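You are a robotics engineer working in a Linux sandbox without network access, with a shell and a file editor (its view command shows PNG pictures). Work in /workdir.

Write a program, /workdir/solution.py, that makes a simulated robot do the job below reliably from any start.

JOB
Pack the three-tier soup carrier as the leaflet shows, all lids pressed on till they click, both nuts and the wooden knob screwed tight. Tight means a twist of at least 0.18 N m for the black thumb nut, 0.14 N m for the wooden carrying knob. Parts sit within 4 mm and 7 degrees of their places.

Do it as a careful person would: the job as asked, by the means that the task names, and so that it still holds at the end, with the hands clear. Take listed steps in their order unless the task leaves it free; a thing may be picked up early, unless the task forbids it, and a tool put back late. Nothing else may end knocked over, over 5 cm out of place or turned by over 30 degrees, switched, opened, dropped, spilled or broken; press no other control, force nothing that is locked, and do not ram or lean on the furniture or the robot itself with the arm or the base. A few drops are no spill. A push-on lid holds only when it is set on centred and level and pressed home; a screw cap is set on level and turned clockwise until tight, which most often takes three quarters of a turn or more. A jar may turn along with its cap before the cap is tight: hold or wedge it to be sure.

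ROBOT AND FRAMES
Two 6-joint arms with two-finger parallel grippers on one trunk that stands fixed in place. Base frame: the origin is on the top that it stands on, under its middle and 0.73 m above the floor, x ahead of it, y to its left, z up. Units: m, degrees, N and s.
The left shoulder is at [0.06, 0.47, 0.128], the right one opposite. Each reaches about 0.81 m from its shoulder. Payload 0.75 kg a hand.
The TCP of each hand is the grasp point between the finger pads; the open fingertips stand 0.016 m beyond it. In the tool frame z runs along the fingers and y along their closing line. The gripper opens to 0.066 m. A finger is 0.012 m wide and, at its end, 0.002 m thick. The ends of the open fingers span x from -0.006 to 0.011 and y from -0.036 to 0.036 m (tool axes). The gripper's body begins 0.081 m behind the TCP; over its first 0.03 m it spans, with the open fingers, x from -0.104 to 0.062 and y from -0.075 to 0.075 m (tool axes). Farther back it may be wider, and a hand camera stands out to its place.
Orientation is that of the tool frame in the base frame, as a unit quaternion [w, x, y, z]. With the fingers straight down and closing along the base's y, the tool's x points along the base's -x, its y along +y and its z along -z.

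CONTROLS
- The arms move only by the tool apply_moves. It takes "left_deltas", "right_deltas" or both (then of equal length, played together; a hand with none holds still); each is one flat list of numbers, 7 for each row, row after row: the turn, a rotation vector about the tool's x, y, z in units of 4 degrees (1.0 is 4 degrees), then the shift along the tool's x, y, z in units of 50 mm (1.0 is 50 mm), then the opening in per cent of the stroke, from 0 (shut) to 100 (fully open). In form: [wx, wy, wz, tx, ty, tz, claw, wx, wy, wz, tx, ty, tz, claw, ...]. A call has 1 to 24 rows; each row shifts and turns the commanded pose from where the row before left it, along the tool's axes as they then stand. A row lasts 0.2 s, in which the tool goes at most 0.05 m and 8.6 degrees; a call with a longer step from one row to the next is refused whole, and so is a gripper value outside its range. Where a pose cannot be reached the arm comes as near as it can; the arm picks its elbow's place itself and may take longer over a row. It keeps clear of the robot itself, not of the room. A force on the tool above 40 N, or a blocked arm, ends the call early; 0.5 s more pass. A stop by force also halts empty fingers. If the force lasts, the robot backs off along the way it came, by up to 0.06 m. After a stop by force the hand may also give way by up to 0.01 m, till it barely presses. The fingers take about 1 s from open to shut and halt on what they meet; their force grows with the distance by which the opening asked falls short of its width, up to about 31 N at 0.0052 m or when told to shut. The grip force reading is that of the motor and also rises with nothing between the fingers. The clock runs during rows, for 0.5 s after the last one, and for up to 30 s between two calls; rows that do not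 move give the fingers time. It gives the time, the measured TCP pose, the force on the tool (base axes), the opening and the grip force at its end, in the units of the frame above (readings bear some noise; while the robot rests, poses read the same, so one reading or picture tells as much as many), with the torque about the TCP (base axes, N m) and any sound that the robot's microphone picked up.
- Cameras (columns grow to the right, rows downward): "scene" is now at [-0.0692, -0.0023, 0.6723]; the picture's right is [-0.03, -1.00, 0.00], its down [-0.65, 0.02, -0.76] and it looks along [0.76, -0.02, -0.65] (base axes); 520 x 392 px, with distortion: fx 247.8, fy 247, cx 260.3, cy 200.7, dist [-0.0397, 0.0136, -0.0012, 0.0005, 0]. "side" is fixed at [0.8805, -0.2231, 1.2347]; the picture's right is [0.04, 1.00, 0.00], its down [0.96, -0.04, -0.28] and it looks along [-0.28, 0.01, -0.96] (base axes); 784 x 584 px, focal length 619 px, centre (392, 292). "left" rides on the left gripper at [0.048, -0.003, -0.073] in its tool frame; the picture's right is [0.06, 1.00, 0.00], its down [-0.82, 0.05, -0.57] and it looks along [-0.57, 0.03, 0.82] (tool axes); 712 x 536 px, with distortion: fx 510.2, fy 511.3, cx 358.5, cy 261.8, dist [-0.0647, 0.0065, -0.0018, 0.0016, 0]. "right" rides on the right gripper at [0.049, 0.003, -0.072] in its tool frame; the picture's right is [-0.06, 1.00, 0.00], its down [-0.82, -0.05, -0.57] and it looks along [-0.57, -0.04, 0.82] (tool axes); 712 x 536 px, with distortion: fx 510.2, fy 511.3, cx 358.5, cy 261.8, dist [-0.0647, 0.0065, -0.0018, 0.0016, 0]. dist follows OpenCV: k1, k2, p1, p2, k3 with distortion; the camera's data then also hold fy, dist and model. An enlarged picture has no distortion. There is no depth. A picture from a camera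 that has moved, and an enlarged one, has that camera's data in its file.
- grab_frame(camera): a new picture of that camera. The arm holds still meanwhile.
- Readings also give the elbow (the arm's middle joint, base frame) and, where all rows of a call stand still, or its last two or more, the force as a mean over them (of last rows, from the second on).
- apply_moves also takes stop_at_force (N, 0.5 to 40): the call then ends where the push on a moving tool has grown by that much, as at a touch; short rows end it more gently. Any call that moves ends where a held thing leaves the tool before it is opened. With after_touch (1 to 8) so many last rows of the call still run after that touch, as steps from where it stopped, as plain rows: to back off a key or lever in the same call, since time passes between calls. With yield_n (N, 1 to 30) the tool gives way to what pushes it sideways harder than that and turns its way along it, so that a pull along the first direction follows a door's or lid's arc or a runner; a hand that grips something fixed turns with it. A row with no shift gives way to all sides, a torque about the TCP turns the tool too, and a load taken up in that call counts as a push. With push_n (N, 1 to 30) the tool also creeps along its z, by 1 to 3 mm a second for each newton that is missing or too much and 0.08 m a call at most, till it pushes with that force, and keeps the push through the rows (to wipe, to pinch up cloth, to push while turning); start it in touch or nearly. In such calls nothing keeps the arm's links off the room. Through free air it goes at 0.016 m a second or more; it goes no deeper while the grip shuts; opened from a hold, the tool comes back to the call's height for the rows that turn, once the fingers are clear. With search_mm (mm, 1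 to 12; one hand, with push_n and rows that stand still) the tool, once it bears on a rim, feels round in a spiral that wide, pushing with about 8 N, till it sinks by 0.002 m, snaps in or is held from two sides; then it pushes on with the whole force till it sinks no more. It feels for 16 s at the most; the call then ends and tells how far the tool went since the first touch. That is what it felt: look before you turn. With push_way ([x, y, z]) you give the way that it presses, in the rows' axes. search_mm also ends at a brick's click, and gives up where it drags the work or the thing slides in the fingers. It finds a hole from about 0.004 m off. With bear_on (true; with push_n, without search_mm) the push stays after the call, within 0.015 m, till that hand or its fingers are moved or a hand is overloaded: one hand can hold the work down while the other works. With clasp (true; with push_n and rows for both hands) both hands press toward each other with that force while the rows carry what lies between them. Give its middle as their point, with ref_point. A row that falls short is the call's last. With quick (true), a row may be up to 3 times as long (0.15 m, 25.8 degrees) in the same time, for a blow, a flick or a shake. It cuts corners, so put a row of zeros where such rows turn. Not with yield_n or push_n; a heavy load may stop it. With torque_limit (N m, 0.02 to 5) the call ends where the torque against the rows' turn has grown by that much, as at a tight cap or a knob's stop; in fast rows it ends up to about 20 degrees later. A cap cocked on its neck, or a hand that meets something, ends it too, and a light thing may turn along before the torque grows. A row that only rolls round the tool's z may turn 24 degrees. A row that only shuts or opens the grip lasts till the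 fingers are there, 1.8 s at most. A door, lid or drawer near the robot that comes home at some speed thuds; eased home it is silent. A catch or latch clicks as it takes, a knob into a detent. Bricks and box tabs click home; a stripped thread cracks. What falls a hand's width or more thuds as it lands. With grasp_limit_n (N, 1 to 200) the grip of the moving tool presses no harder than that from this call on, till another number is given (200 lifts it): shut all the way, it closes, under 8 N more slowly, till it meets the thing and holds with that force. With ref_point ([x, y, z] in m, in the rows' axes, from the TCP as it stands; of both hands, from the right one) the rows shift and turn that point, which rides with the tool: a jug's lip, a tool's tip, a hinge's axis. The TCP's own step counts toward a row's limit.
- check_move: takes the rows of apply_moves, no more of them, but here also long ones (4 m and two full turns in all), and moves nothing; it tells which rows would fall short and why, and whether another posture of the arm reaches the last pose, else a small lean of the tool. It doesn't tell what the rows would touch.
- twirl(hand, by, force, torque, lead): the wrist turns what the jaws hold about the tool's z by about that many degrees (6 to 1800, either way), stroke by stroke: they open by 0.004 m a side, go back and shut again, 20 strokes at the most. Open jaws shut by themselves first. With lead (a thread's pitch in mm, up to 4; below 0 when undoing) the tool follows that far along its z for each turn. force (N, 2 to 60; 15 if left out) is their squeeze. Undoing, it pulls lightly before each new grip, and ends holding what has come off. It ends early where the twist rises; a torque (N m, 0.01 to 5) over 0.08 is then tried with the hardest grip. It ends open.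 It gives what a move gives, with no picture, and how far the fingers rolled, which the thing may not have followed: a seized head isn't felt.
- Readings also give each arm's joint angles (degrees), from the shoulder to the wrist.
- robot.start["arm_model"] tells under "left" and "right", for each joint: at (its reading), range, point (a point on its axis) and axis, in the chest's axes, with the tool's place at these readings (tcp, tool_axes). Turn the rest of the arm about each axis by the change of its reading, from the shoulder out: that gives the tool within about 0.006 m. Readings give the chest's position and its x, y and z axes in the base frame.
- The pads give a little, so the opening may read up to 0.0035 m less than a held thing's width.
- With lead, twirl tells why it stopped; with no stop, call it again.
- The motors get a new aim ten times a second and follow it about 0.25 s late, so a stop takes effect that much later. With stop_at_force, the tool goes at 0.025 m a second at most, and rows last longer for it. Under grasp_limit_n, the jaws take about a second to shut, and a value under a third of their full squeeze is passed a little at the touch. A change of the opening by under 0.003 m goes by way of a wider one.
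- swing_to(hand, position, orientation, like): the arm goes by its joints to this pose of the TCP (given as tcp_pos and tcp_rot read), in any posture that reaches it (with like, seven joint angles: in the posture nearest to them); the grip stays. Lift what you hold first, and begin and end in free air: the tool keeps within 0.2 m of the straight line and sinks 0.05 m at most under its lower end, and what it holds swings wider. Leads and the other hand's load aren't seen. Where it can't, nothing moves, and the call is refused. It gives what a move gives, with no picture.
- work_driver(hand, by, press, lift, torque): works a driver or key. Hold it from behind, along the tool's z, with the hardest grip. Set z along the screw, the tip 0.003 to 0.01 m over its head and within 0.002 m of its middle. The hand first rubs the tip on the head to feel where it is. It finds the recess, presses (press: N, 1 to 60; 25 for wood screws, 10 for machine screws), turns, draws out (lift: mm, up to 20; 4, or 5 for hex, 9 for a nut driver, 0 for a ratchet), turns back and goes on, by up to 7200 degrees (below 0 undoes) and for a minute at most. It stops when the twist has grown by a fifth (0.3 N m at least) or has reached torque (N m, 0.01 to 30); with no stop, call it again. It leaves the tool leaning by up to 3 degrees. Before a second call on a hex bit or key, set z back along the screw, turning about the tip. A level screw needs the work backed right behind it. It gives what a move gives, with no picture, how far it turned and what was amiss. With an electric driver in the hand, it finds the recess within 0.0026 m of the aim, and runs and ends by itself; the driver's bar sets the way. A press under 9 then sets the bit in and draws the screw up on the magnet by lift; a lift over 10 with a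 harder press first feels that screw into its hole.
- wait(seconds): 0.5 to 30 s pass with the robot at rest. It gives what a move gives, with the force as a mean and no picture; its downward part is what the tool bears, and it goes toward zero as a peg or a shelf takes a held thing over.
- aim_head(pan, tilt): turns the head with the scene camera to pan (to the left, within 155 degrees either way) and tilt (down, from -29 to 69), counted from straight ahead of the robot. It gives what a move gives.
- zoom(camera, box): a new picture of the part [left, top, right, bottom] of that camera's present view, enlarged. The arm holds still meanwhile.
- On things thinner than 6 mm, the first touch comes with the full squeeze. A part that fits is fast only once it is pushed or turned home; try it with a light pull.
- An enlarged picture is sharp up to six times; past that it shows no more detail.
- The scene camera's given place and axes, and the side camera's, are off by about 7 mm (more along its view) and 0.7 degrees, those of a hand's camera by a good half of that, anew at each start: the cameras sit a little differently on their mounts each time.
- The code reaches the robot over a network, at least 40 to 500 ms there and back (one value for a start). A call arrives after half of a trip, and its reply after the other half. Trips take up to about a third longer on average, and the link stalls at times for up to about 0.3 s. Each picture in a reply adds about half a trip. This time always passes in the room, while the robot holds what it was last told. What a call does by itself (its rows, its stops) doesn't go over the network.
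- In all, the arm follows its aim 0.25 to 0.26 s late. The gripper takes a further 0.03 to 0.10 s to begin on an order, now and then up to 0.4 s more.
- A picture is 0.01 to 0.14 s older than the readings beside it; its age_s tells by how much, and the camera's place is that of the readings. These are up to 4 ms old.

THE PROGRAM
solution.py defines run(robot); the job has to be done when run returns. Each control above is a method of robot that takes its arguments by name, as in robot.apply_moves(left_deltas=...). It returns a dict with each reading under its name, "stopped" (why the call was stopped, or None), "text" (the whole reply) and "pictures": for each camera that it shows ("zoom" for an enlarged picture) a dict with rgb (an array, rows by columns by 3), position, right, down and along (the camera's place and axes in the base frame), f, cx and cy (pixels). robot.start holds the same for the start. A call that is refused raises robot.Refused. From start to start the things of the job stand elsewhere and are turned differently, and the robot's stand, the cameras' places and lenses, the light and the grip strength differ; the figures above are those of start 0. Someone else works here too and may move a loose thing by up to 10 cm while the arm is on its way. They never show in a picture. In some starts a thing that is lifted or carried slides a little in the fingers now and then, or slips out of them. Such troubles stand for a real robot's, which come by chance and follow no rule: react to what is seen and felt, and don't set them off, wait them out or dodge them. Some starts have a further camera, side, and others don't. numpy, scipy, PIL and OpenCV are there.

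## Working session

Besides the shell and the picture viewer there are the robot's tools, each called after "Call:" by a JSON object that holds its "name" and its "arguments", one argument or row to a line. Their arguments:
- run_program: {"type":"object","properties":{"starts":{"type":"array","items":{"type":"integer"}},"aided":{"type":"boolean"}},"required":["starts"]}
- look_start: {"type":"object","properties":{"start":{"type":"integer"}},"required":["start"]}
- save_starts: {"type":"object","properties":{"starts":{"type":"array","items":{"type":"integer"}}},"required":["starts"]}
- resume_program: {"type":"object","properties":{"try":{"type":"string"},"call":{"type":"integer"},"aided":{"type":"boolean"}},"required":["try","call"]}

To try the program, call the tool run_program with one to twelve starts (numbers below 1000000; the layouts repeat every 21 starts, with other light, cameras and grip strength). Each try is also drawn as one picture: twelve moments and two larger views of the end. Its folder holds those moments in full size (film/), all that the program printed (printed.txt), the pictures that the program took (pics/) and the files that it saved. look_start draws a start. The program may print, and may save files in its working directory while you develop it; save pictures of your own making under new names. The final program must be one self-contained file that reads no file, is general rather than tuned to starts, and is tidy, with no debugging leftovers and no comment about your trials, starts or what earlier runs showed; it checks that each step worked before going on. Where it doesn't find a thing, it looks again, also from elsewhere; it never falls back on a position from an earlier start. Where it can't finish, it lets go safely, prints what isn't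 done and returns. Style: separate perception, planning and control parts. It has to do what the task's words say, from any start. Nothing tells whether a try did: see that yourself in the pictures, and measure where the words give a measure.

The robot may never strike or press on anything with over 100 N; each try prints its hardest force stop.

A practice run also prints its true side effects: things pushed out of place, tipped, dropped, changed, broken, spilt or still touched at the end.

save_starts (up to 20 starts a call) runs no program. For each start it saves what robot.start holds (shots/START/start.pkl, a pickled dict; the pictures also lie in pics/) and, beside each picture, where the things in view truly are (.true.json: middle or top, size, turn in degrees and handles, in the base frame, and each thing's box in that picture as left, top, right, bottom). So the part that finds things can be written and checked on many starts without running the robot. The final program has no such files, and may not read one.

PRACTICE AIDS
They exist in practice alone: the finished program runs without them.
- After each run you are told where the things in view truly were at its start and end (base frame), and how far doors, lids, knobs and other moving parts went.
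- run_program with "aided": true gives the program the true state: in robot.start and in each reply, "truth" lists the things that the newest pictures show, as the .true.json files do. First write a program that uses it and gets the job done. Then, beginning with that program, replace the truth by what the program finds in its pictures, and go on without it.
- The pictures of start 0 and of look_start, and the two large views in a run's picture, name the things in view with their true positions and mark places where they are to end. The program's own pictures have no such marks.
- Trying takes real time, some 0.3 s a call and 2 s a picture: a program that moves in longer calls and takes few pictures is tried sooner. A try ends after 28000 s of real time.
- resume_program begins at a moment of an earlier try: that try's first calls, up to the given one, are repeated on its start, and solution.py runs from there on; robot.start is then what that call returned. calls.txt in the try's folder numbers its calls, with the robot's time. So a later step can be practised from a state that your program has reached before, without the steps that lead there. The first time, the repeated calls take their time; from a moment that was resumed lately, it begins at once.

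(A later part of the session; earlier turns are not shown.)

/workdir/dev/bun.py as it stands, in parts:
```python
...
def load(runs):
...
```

```bash
cd /workdir; ls shots | head -50; ls shots/0 shots/0/pics; grep -l -i spoon shots/0/pics/*.true.json | head -2
```

```text
0
1
10
11
12
13
14
15
16
17
18
19
2
20
21
29
3
4
5
6
7
8
9
shots/0:
pics
start.pkl

shots/0/pics:
000_left.json
000_left.png
000_left.true.json
000_right.json
000_right.png
000_right.true.json
000_scene.json
000_scene.png
000_scene.true.json
000_side.json
000_side.png
000_side.true.json
shots/0/pics/000_left.true.json
shots/0/pics/000_right.true.json
```

```bash
cd /workdir; python - <<'E'
import json,glob
for s in range(21):
    d={}
    for f in glob.glob(f'shots/{s}/pics/*.true.json'):
        t=json.load(open(f))
        t=t if isinstance(t,list) else t.get('things',t)
        for x in t: d[x.get('name')]=x
    if s==0:
        for k,v in d.items():
            if 'spoon' in k or 'frame' in k: print(k,v)
    print(s,[(k,v.get('turn', v.get('turn_deg'))) for k,v in d.items() if 'spoon' in k or 'frame' in k])
E
cat dev/stub.py; cat dev/spoonexp.py
```

```text
carrier frame {'name': 'carrier frame', 'centre': [0.51, -0.05, 0.093], 'size': [0.172, 0.172, 0.187], 'yaw': 90.0, 'tilt': 0, 'foot_top_z': [0.0, 0.187], 'box': [56, 180, 278, 547]}
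carrier spoon {'name': 'carrier spoon', 'centre': [0.544, 0.217, 0.083], 'size': [0.032, 0.006, 0.147], 'yaw': 90.0, 'tilt': 2, 'foot_top_z': [0.009, 0.156], 'box': [516, 376, 598, 545]}
0 [('carrier frame', None), ('carrier spoon', None)]
1 [('carrier frame', None), ('carrier spoon', None)]
2 [('carrier frame', None), ('carrier spoon', None)]
3 [('carrier frame', None), ('carrier spoon', None)]
4 [('carrier frame', None), ('carrier spoon', None)]
5 [('carrier frame', None), ('carrier spoon', None)]
6 [('carrier frame', None), ('carrier spoon', None)]
7 [('carrier frame', None), ('carrier spoon', None)]
8 [('carrier frame', None), ('carrier spoon', None)]
9 [('carrier frame', None), ('carrier spoon', None)]
10 [('carrier frame', None), ('carrier spoon', None)]
11 [('carrier frame', None), ('carrier spoon', None)]
12 [('carrier frame', None), ('carrier spoon', None)]
13 [('carrier frame', None), ('carrier spoon', None)]
14 [('carrier frame', None), ('carrier spoon', None)]
15 [('carrier frame', None), ('carrier spoon', None)]
16 [('carrier frame', None), ('carrier spoon', None)]
17 [('carrier frame', None), ('carrier spoon', None)]
18 [('carrier frame', None), ('carrier spoon', None)]
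19 [('carrier frame', None), ('carrier spoon', None)]
20 [('carrier frame', None), ('carrier spoon', None)]
import sys;sys.path.insert(0,'/workdir/dev')
from harness import *
def run(robot):
    main(robot)
"""short try: frame, tins, lid, yoke, then the spoon back and forth with several grips"""
from harness import *
def run_(job):
    W=job.world;w=job.worker
    job.persist(job.find_things);job.set_up()
    for seat in leaflet_seats(job.frame):
        if seat.kind in (BLUE_TIN,GREEN_TIN,RED_TIN,YOKE): job.complete(seat)
    depths=np.roll([130,124,119],int(abs(job.frame.pose[0,3])*1e5)%3)
    sp=W.of(SPOON)[0]
    for i,z in enumerate(depths):
        for base,pos in ((job.frame,(0,SOCKET_Y,8)),(W.of(HOLDER)[0],(0,0,0)))[:1+(i<2)]:
            GRIPS[SPOON]=grips_at((0,0,z if base is job.frame else 130),(0,180),4.4);sp.grips_tried=[];sp.seated=False
            log('TRIAL',z,base.name);seat=spoon_seat(base,pos);job.persist(job.fill,seat,0);mark(job,'spoon')
Job.run=run_
wrapm(Worker,'check_held',None,lambda c,r,s,h,*a:h.held.kind is SPOON and log('  INHAND',difference(h.grip.tool@h.held.relative,np.eye(4))/UN,s.filter.doubt(h.held,s.world.of(FRAME)[0])[:3]/MM))
```

View /workdir/runs/042_start139/film.png

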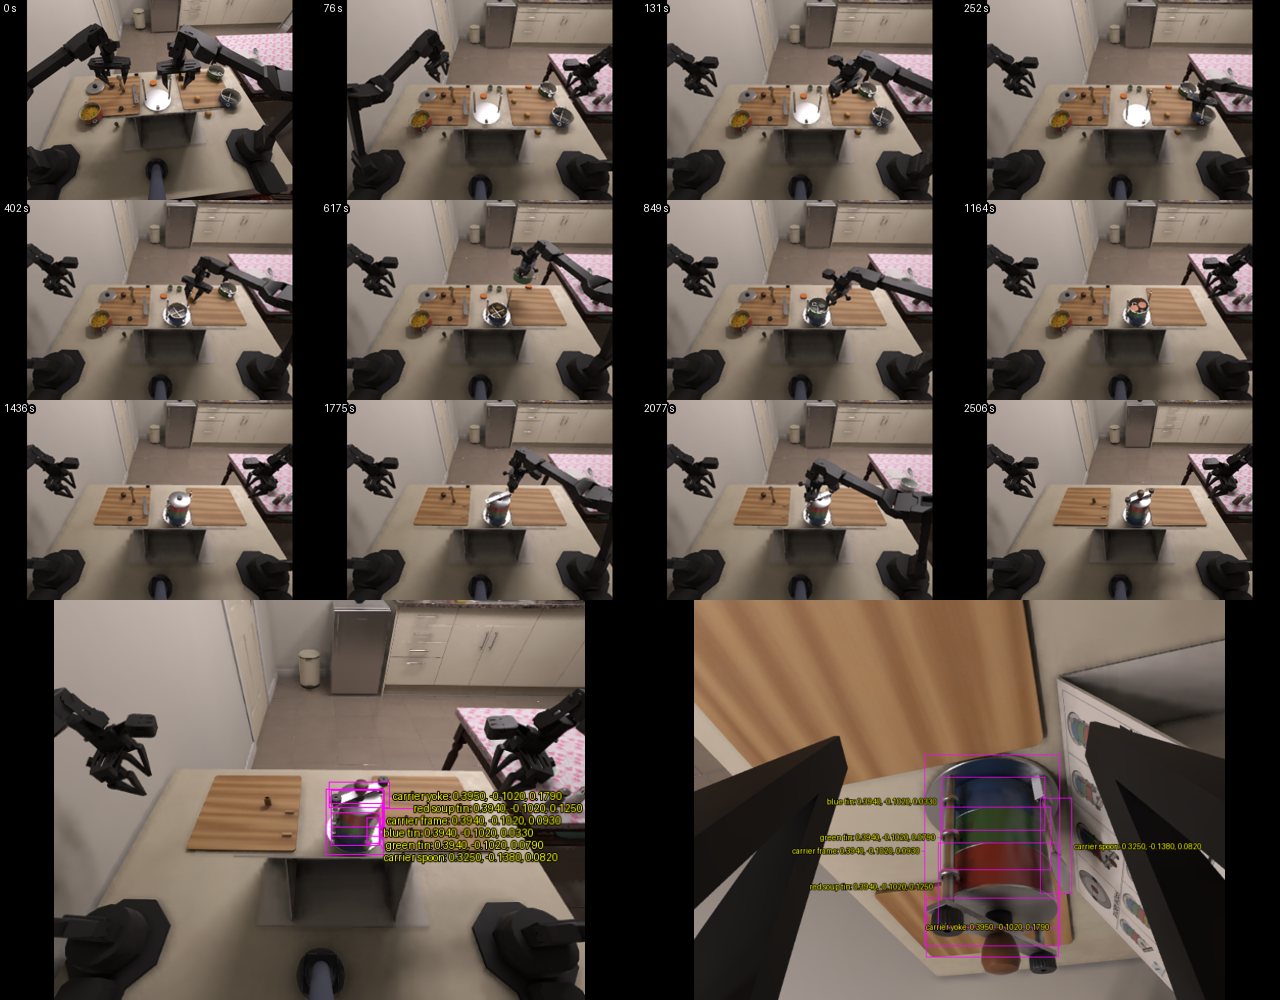

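```bash
cd /workdir; cat src/j_looking.py; cat dev/harness.py
```

```text
from i_control import *

# =============================================================================
# Control: looking
# =============================================================================

HEAD_TILT = 48
# The middles and half widths of the parts of the table of which the head takes enlarged pictures.
TILES = (((0.57, 0.33), 0.25), ((0.57, 0), 0.23), ((0.57, -0.33), 0.25), ((0.31, 0.3), 0.26), ((0.31, -0.3), 0.26))
# Where the right hand goes for the survey and where it looks from there; the left one mirrors it.
LOOKOUTS = (((0.32, -0.42), (0.43, -0.46)), ((0.445, -0.436), (0.62, -0.42)), ((0.5, -0.35), (0.42, -0.15)),
            ((0.43, -0.28), (0.62, -0.18)), ((0.45, -0.2), (0.5, -0.4)), ((0.33, -0.17), (0.6, 0.0)),
            ((0.32, -0.21), (0.4, -0.05)), ((0.29, -0.34), (0.33, -0.28)))
LOOKOUT_HEIGHT = 0.26
MISSING, DISPUTED, SURE = range(3)


def lookout(place, target):
    """The tool pose over a place from which the hand's camera looks at a spot of the table."""
    way = np.subtract(target, place)
    pitch = np.arctan2(norm(way) + 0.048, LOOKOUT_HEIGHT + 0.073) - CAMERA_PITCH
    return make_pose([*place, LOOKOUT_HEIGHT], rot_z(np.arctan2(way[1], way[0])) @ rot_y(np.pi - pitch))


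def own_lookout(hand, place, target):
    """The right hand's lookout, or its mirror image for the left."""
    return lookout(*np.multiply([place, target], [1, -np.sign(hand.arm.chain.shoulder[1])]))


def lookouts_on(hand, spot):
    """Yields lookouts on a spot of the table from the hand's side, the steepest first."""
    shoulder = hand.arm.chain.shoulder[:2]
    for back, turn in itertools.product((0.1, 0.18, 0.26), (0, 0.3, -0.3)):
        reach = np.clip(norm(spot - shoulder) - back, 0.25, 0.52)
        yield lookout(shoulder + rot_z(turn)[:2, :2] @ unit(spot - shoulder) * reach, spot)


class Looker:
    """Takes pictures, from wherever they are needed, and hands them to the world."""

    def __init__(self, driver):
        self.driver, self.world, self.busy, self.strays = driver, driver.world, set(), set()
        driver.call("aim_head", pan=0, tilt=HEAD_TILT)
        self.frames = {camera: self.picture(camera) for camera in self.world.cameras.values()}
        self.head = self.world.cameras["scene"]
        self.head.relative = self.frames[self.head].pose

    def picture(self, camera, box=None):
        call = functools.partial(self.driver.call, camera=camera.name)
        reply = call("zoom", box=box) if box else call("grab_frame")
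        picture, arm = reply["pictures"]["zoom" if box else camera.name], camera.parent
        if arm:
            q = arm.chain.joints(camera.tool_at(read_camera_pose(picture), self.driver.reading[f"{camera.name}_tcp_pos"]))
            self.world.filter.move(arm, arm.q if q is None else q, arm.opening)
        return View(picture, camera, {side: (arm.q, arm.opening) for side, arm in self.world.arms.items()})

    def preview(self, camera):
        """An old picture of the camera, set to where the camera is now."""
        view = self.frames[camera]
        view.postures = {}
        self.world.enter(view)
        return view

    def close_up(self, camera, middle, half_width):
        view = self.preview(camera)
        half = view.size / 2 * np.clip(half_width * view.f / view.depth(middle) / view.centre[0], 1 / 6, 1)
        centre = np.clip(view.project(middle), half, view.size - half)
        box = np.r_[centre - half, centre + half].astype(int).tolist()
        return self.picture(camera, box if half[0] < 0.4 * view.size[0] else None)

    def look(self, thing, hand, all_eyes=False):
        """Looks at a thing and those around it, with the hand's camera or all; tells how far it is borne out.

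        For a loose thing in its plain view, the hand's camera has the last word.
        """
        own = self.world.cameras[hand.side]
        confirmed, absent, verdicts = set(), set(), []
        for camera in [own, *(other for other in self.frames if other is not own)]:
            wanted = all_eyes or thing not in confirmed
            if camera is own or wanted and self.world.shown_share(self.preview(camera), thing) > 0.1:
                view = self.picture(own) if camera is own else self.close_up(camera, thing.middle, 0.13)
                self.world.enter(view)
                near = [other for other in self.world.known() if other.kind not in (BOARD, LEAFLET, RESTS) and (
                    other is thing or norm(other.middle - thing.middle) < 0.2 and self.world.guise(view, other))]
                fits = self.world.observe(view, near, thing)
                verdicts.append(fits[thing])
                confirmed |= {other for other in near if fits[other].passable}
                absent |= {other for other in near if fits[other].absent and not other.parent}
                if camera is own and thing not in confirmed and not thing.parent and fits[thing].seen > 0.6:
                    break
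        self.strays = (self.strays | absent) - confirmed
        if thing not in confirmed:
            return MISSING
        return SURE if verdicts[0].passable or all(fit.passable or fit.seen < 0.8 for fit in verdicts) else DISPUTED

    def park(self, hand):
        self.driver.travel(hand, own_lookout(hand, (0.35, -0.41), (0.43, -0.1)))
        self.busy.discard(hand)

    def use(self, hand):
        """Gets the other hand out of this one's way."""
        for other in self.busy - {hand}:
            self.park(other)
        self.busy.add(hand)

    def watch(self, hand):
        """Takes the other hand to where it sees this one's work anew."""
        for other in set(self.driver.hands.values()) - {hand}:
            self.busy.add(other)
            self.go_to_any(other, watchpoints(self.world, other.arm, hand.held))

    def go_to_any(self, hand, poses):
        """Takes the open hand to the first of the poses that it can get to; tells whether there was one."""
        hand.opening = FULL_OPENING
        for pose in poses:
            with contextlib.suppress(Unable):
                self.driver.travel(hand, pose)
                return True
        return False

    def tour(self, scatter=0.0):
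        """Pictures of the whole table by the hands' cameras, from lookouts that are shifted at random by about scatter."""
        views = []
        for hand in (hand for hand in self.driver.hands.values() if not hand.held):
            self.use(hand)
            views += [self.picture(self.world.cameras[hand.side]) for pair in CHANCE.normal(LOOKOUTS, scatter)
                      if self.go_to_any(hand, [own_lookout(hand, *pair)])]
            self.park(hand)
        return views

    def tiles(self):
        return [self.close_up(self.head, np.array([*middle, 0.02]), half_width) for middle, half_width in TILES]

    def seek(self, thing):
        """Seeks a thing all over the table, from other places each time."""
        self.world.complete(self.tour(0.03) + self.tiles())
        if not thing.found:
            raise Unable(f"the {thing.name} is nowhere to be seen")

    def find_again(self, thing):
        """Seeks a lost thing: near where it last was at first, and then everywhere."""
        middle = thing.last_spot
        self.strays.discard(thing)
        views, spots = [], middle[:2] + grid([-1.5] * 2, [1.5] * 2, 1) * SEARCH_CELL
        for hand in sorted(self.driver.hands.values(), key=lambda hand: norm(hand.arm.chain.shoulder - middle)):
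            self.use(hand)
            if self.go_to_any(hand, lookouts_on(hand, middle[:2])):
                views += [self.picture(self.world.cameras[hand.side]), self.close_up(self.head, middle, 0.2)]
                self.world.complete(views, spots)
                if thing.found:
                    return
        self.seek(thing)

    def find_carrier(self):
        """Makes sure of where the carrier stands, which a mishap may have shifted and turned."""
        frame = self.world.of(FRAME)[0]
        for parked in ([], list(self.busy)):
            for hand in parked:
                self.park(hand)
            if self.world.find_carrier(self.close_up(self.head, frame.middle, 0.2)):
                self.look(frame, next(iter(self.driver.hands.values())), True)
                break
        self.strays = {thing for thing in self.strays if thing.home is None and thing is not frame}

    def survey(self):
        """Looks over the whole table with all cameras, and finds the things on it."""
        for hand in self.driver.hands.values():
            self.driver.lift(hand, LOOKOUT_HEIGHT)
            self.park(hand)
        overview, views = self.picture(self.head), self.tiles()
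        spots = grid([0.3, -0.5, -MM], [0.7, 0.5, MM], 0.01)
        self.head.table_colour = table_colour([overview, *views], spots)
        self.world.sketch(overview, views)
        views += self.tour()
        for camera in (self.world.cameras[side] for side in SIDES):
            camera.table_colour = table_colour([view for view in views if view.camera is camera], spots)
        with self.world.looking_back():
            self.world.calibrate(views)
            self.world.review(views)
        self.world.complete(views)
"""Dev wrapper: logging to log.txt, overlays in ov/, checkpoints for resume."""
import os;os.environ['OMP_NUM_THREADS']=os.environ['OPENBLAS_NUM_THREADS']='1'
import sys,pickle,time,re,glob,shutil,traceback
if os.path.basename(os.getcwd())!='workdir' and not os.path.exists('src'): shutil.copytree('/workdir/src','src',ignore=shutil.ignore_patterns('__pycache__'))
sys.path.insert(0,os.path.abspath('src'));sys.dont_write_bytecode=True
from l_job import *
import c_parts,l_job,k_skills,h_grips,j_looking
cv2.setNumThreads(1);np.set_printoptions(precision=1,suppress=True,linewidth=200,floatmode='fixed')
class S: n=0;clock=0;log=None;robot=None;job=None;last=None;cams={}
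UN=np.repeat([MM,DEG],3)
def f1(v): return '['+' '.join('%.1f'%x for x in np.ravel(v))+']'
def log(*a):
    if S.log is None: S.log=open('log.txt','w',buffering=1)
    print(S.n,'%.0fs'%S.clock,*[f1(x) if isinstance(x,np.ndarray) else x for x in a],file=S.log)
class Spy:
    def __init__(s,r): s.r=r;s.start=r.start;s.Refused=r.Refused
    def __getattr__(s,name):
        def f(**a):
            S.n+=1
            try: r=getattr(s.r,name)(**a)
            except s.Refused as e: log('REFUSED',name,e);raise
            S.last=r
            if 'clock' in r:
                S.clock=r['clock']
                ex=[x for x in r['text'].split('\n') if not re.match(r'(clock|left_|right_|chest|head pan|left joints allow|right joints allow|stops so far)',x) and 'mean' not in x]
                if ex: log('TEXT',name,ex)
            return r
        return f
class P(pickle.Pickler):
    def persistent_id(s,o):
        if isinstance(o,Kind): return next((k for k,v in vars(c_parts).items() if v is o),'sq%f'%(2*o.shape.high[1]))
        if isinstance(o,Spy): return 'robot'
        if isinstance(o,(Patch,Shape)): return 'none'
class U(pickle.Unpickler):
    def persistent_load(s,k): return S.robot if k=='robot' else None if k=='none' else squashed(ROLL,float(k[2:])) if k[:2]=='sq' else getattr(c_parts,k)
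def mark(job,name):
    S.unables=0
    if 'clock' not in S.last: job.worker.driver.call('wait',seconds=.5)
    os.makedirs('ck',exist_ok=True);P(open(f'ck/{S.n}_{S.clock:.1f}_{name}.pkl','wb')).dump(job);log('MARK',name,'cpu',round(time.process_time()))
    if name=='surveyed': P(open('world.pkl','wb')).dump(job.world);log('missing',[t.name for t in job.world.things if not t.found])
def wrapm(cls,name,before=None,after=None):
    o=getattr(cls,name)
    def f(*a,**k):
        c=before and before(*a,**k)
        r=o(*a,**k)
        if after: after(c,r,*a,**k)
        return r
    setattr(cls,name,f)
def overlay(W,v,fits):
    im=v.rgb[...,::-1].copy();p=Patch.__new__(Patch);p.view,p.pose,p.rgb,p.f,p.centre=v,v.pose,v.rgb,v.f,v.centre
    for t,f in fits.items():
        px=p.outline(f.kind.shape,t.pose if f.good else getattr(f,'pose',t.pose),f.things[v],4)[1]
        for x,y in np.rint(px).astype(int): im[y,x]=(0,255,0) if f.good else (0,0,255)
    os.makedirs('ov',exist_ok=True);cv2.imwrite(f'ov/{S.n}.jpg',im,[cv2.IMWRITE_JPEG_QUALITY,92,cv2.IMWRITE_JPEG_SAMPLING_FACTOR,cv2.IMWRITE_JPEG_SAMPLING_FACTOR_444])
def obs(c,fits,W,v,things,sought=None):
    if getattr(S,'target',None) not in fits: return
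    f=fits[S.target];bad=[f'{t.name} q{g.quality:.2f} v{g.seen:.2f} s{g.surprise:.0f}' for t,g in fits.items() if t is not S.target and not g.good and g.seen>.3]
    log('    see',v.camera.name,S.target.name,'ok' if f.good else 'faint' if f.passable else 'BAD',f'q{f.quality:.2f} v{f.seen:.2f} s{f.surprise:.1f}',f.change/UN,f'+{sum(g.good for g in fits.values())-f.good}',*bad);overlay(W,v,fits)
wrapm(World,'observe',None,obs)
wrapm(Looker,'look',lambda s,t,*a,**k:setattr(S,'target',t),lambda *a,**k:setattr(S,'target',None))
wrapm(Driver,'settle',lambda s,h,tool,pts,*a,**k:(S.n,(apply(h.arm.pose,pts)-apply(tool,pts)).mean(0)/MM),lambda c,r,s,h,tool,pts,*a,**k:log('    settle',S.n-c[0],c[1],'->',(apply(h.arm.pose,pts)-apply(tool,pts)).mean(0)/MM) if S.n>c[0] else 0)
wrapm(Driver,'sink',lambda s,h,d:apply(h.arm.pose,PAD),lambda c,r,s,h,d:log('    sink %.1f'%(d/MM),(apply(h.arm.pose,PAD)-c)/MM,'F',np.array(s.reading[h.side+'_ft_force'])))
wrapm(Driver,'set_fingers',None,lambda c,r,s,hs,o,*a,**k:o or log('    fingers',np.array([h.arm.opening/MM for h in hs])))
def gdesc(g): return 'pitch %.0f at %s'%(np.arctan2(-g.tool[2,0],-g.tool[2,2])/DEG,f1(g.tool[:3,3]/MM))
wrapm(Worker,'take',lambda s,m:log('MOVE',m.thing.name,s.hands[m.arm].side,gdesc(m.grip),'cost %.1f/%.1f'%(m.take.cost,m.cost),m.thing.pose[:3,3]/MM,'tilt %.0f'%(tilt_of(m.thing.pose)/DEG),'->',m.goal[:3,3]/MM,'SEAT' if m.last else 'rest'))
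wrapm(Worker,'pass_gate',None,lambda c,r,s,h,g,*a:log('  gate',r,difference(h.held.pose,nearest_likeness(h.held.kind,g.pose,h.held.pose))/UN))
wrapm(Driver,'relax',lambda s,hs:[log('    force',np.array(s.reading[h.side+'_ft_force']),'z %.1f'%(h.arm.pose[2,3]/MM)) for h in hs])
wrapm(Driver,'push',None,lambda c,r,s,h,f:log('    push',f,apply(h.arm.pose,TIP)/MM,'F',np.array(s.reading[h.side+'_ft_force'])))
wrapm(Worker,'approach',None,lambda c,r,s,t:log('FASTEN',t.name,r[0].side,gdesc(r[1]),'cost %.1f'%r[2].cost,t.pose[:3,3]/MM))
wrapm(Worker,'stroke',None,lambda c,r,s,h,t,g,tool,span,*e:log('  stroke',np.array(span)/DEG,e[0],'%.2f'%e[1],'-> %.0f'%(r[0]/DEG),r[1],t.relative[:3,3]/MM,s.world.of(FRAME)[0].pose[:2,3]/MM))
wrapm(Job,'fill',None,lambda c,r,j,s,k:s.part.found and s.part.parent is s.base and log('SEAT',s.kind.name,r,difference(s.part.pose,nearest_likeness(s.kind,s.pose,s.part.pose))/UN))
wrapm(Worker,'let_go',lambda s,h,place,base=None:log('    letgo',(h.held.pose-place)[:3,3]/MM,'tilt %.0f'%(tilt_of(h.held.pose)/DEG)))
wrapm(Looker,'find_again',lambda s,t:log('FIND',t.name,t.last_spot/MM),lambda c,r,s,t:log('FOUND',t.name,t.pose[:3,3]/MM,'tilt %.0f'%(tilt_of(t.pose)/DEG)))
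wrapm(Driver,'expect',lambda s,h,q,lee:norm((h.arm.tool(q)-h.arm.pose)[:3,3])>.8*lee and log('    off',(h.arm.pose-h.arm.tool(q))[:3,3]/MM,'dq',(h.arm.q-q)/DEG,'q',q/DEG,'F',np.array(s.reading[h.side+'_ft_force'])))
k_skills.print=l_job.print=log
def rec_(c,r,s,aims,**k):
    with open('servo.pkl','ab') as f:
        for h in aims: pickle.dump(dict(n=S.n,t0=c[1],t=S.clock,side=h.side,q0=c[0][h][0],aim0=c[0][h][1],aims=np.array(aims[h]),q=h.arm.q,tau=h.arm.chain.weight_torques(h.arm.q,h.arm.load),who=[x.name for x in traceback.extract_stack()[-6:-1]],opt=k,ft=np.r_[s.reading[h.side+'_ft_force'],s.reading[h.side+'_ft_torque']]),f)
oi=Unable.__init__
def ui(s,*a):
    oi(s,*a)
    if any(f.name in ('go_to_any','passing_trouble') for f in traceback.extract_stack()): return
    log('UNABLE',*a,[f.name for f in traceback.extract_stack()[-5:-1]]);S.unables=getattr(S,'unables',0)+1
    if S.unables>getattr(S,'most',99): raise KeyError('too many')
Unable.__init__=ui
for m,nm in (('find_things','surveyed'),('set_up','carried'),('complete','done')): wrapm(Job,m,None,lambda c,r,j,*a,nm=nm:S.nomark or mark(j,nm))
S.nomark=False
wrapm(Job,'set_up',None,lambda c,r,j:log('STATION',j.plan.station[:2,3]/MM,'%.0f'%(yaw_of(j.plan.station)/DEG),'max trouble %.1f'%max(j.plan.troubles)))
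def go_on(job):
    if not job.plan: job.set_up()
    done=list(job.seats)
    for n,seat in enumerate(leaflet_seats(job.frame)):
        if n<len(done): seat.part=done[n].part
        else: job.complete(seat)
def load(robot):
    S.robot=Spy(robot);S.last=robot.start;S.clock=robot.start['clock']
    for f in sorted(glob.glob('/workdir/runs/*/ck/*.pkl'),key=lambda f:(round(abs(float(os.path.basename(f).split('_')[1])-S.clock),1),-os.path.getmtime(f)))[:6]:
        job=U(open(f,'rb')).load();r=job.worker.driver.reading
        if max(norm(np.subtract(r[h+'_tcp_pos'],robot.start[h+'_tcp_pos'])) for h in SIDES)<.003:
            S.n=int(os.path.basename(f).split('_')[0]);S.job=job;[vars(c).setdefault('sums',.01*np.eye(6,7)) for c in job.world.cameras.values()];log('resumed',f);return job
    raise Exception('no checkpoint')
def main(robot,resume=None):
    S.most=1 if robot.start['clock']>1 else 5
    try:
        if robot.start['clock']>1: job=load(robot);(resume or go_on)(job)
        else: S.robot=Spy(robot);S.job=Job(S.robot);S.job.run();S.job.worker.stand_clear();log('FINISHED');print('finished')
    except Exception: log(traceback.format_exc()[-900:]);print(traceback.format_exc()[-100:])
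```

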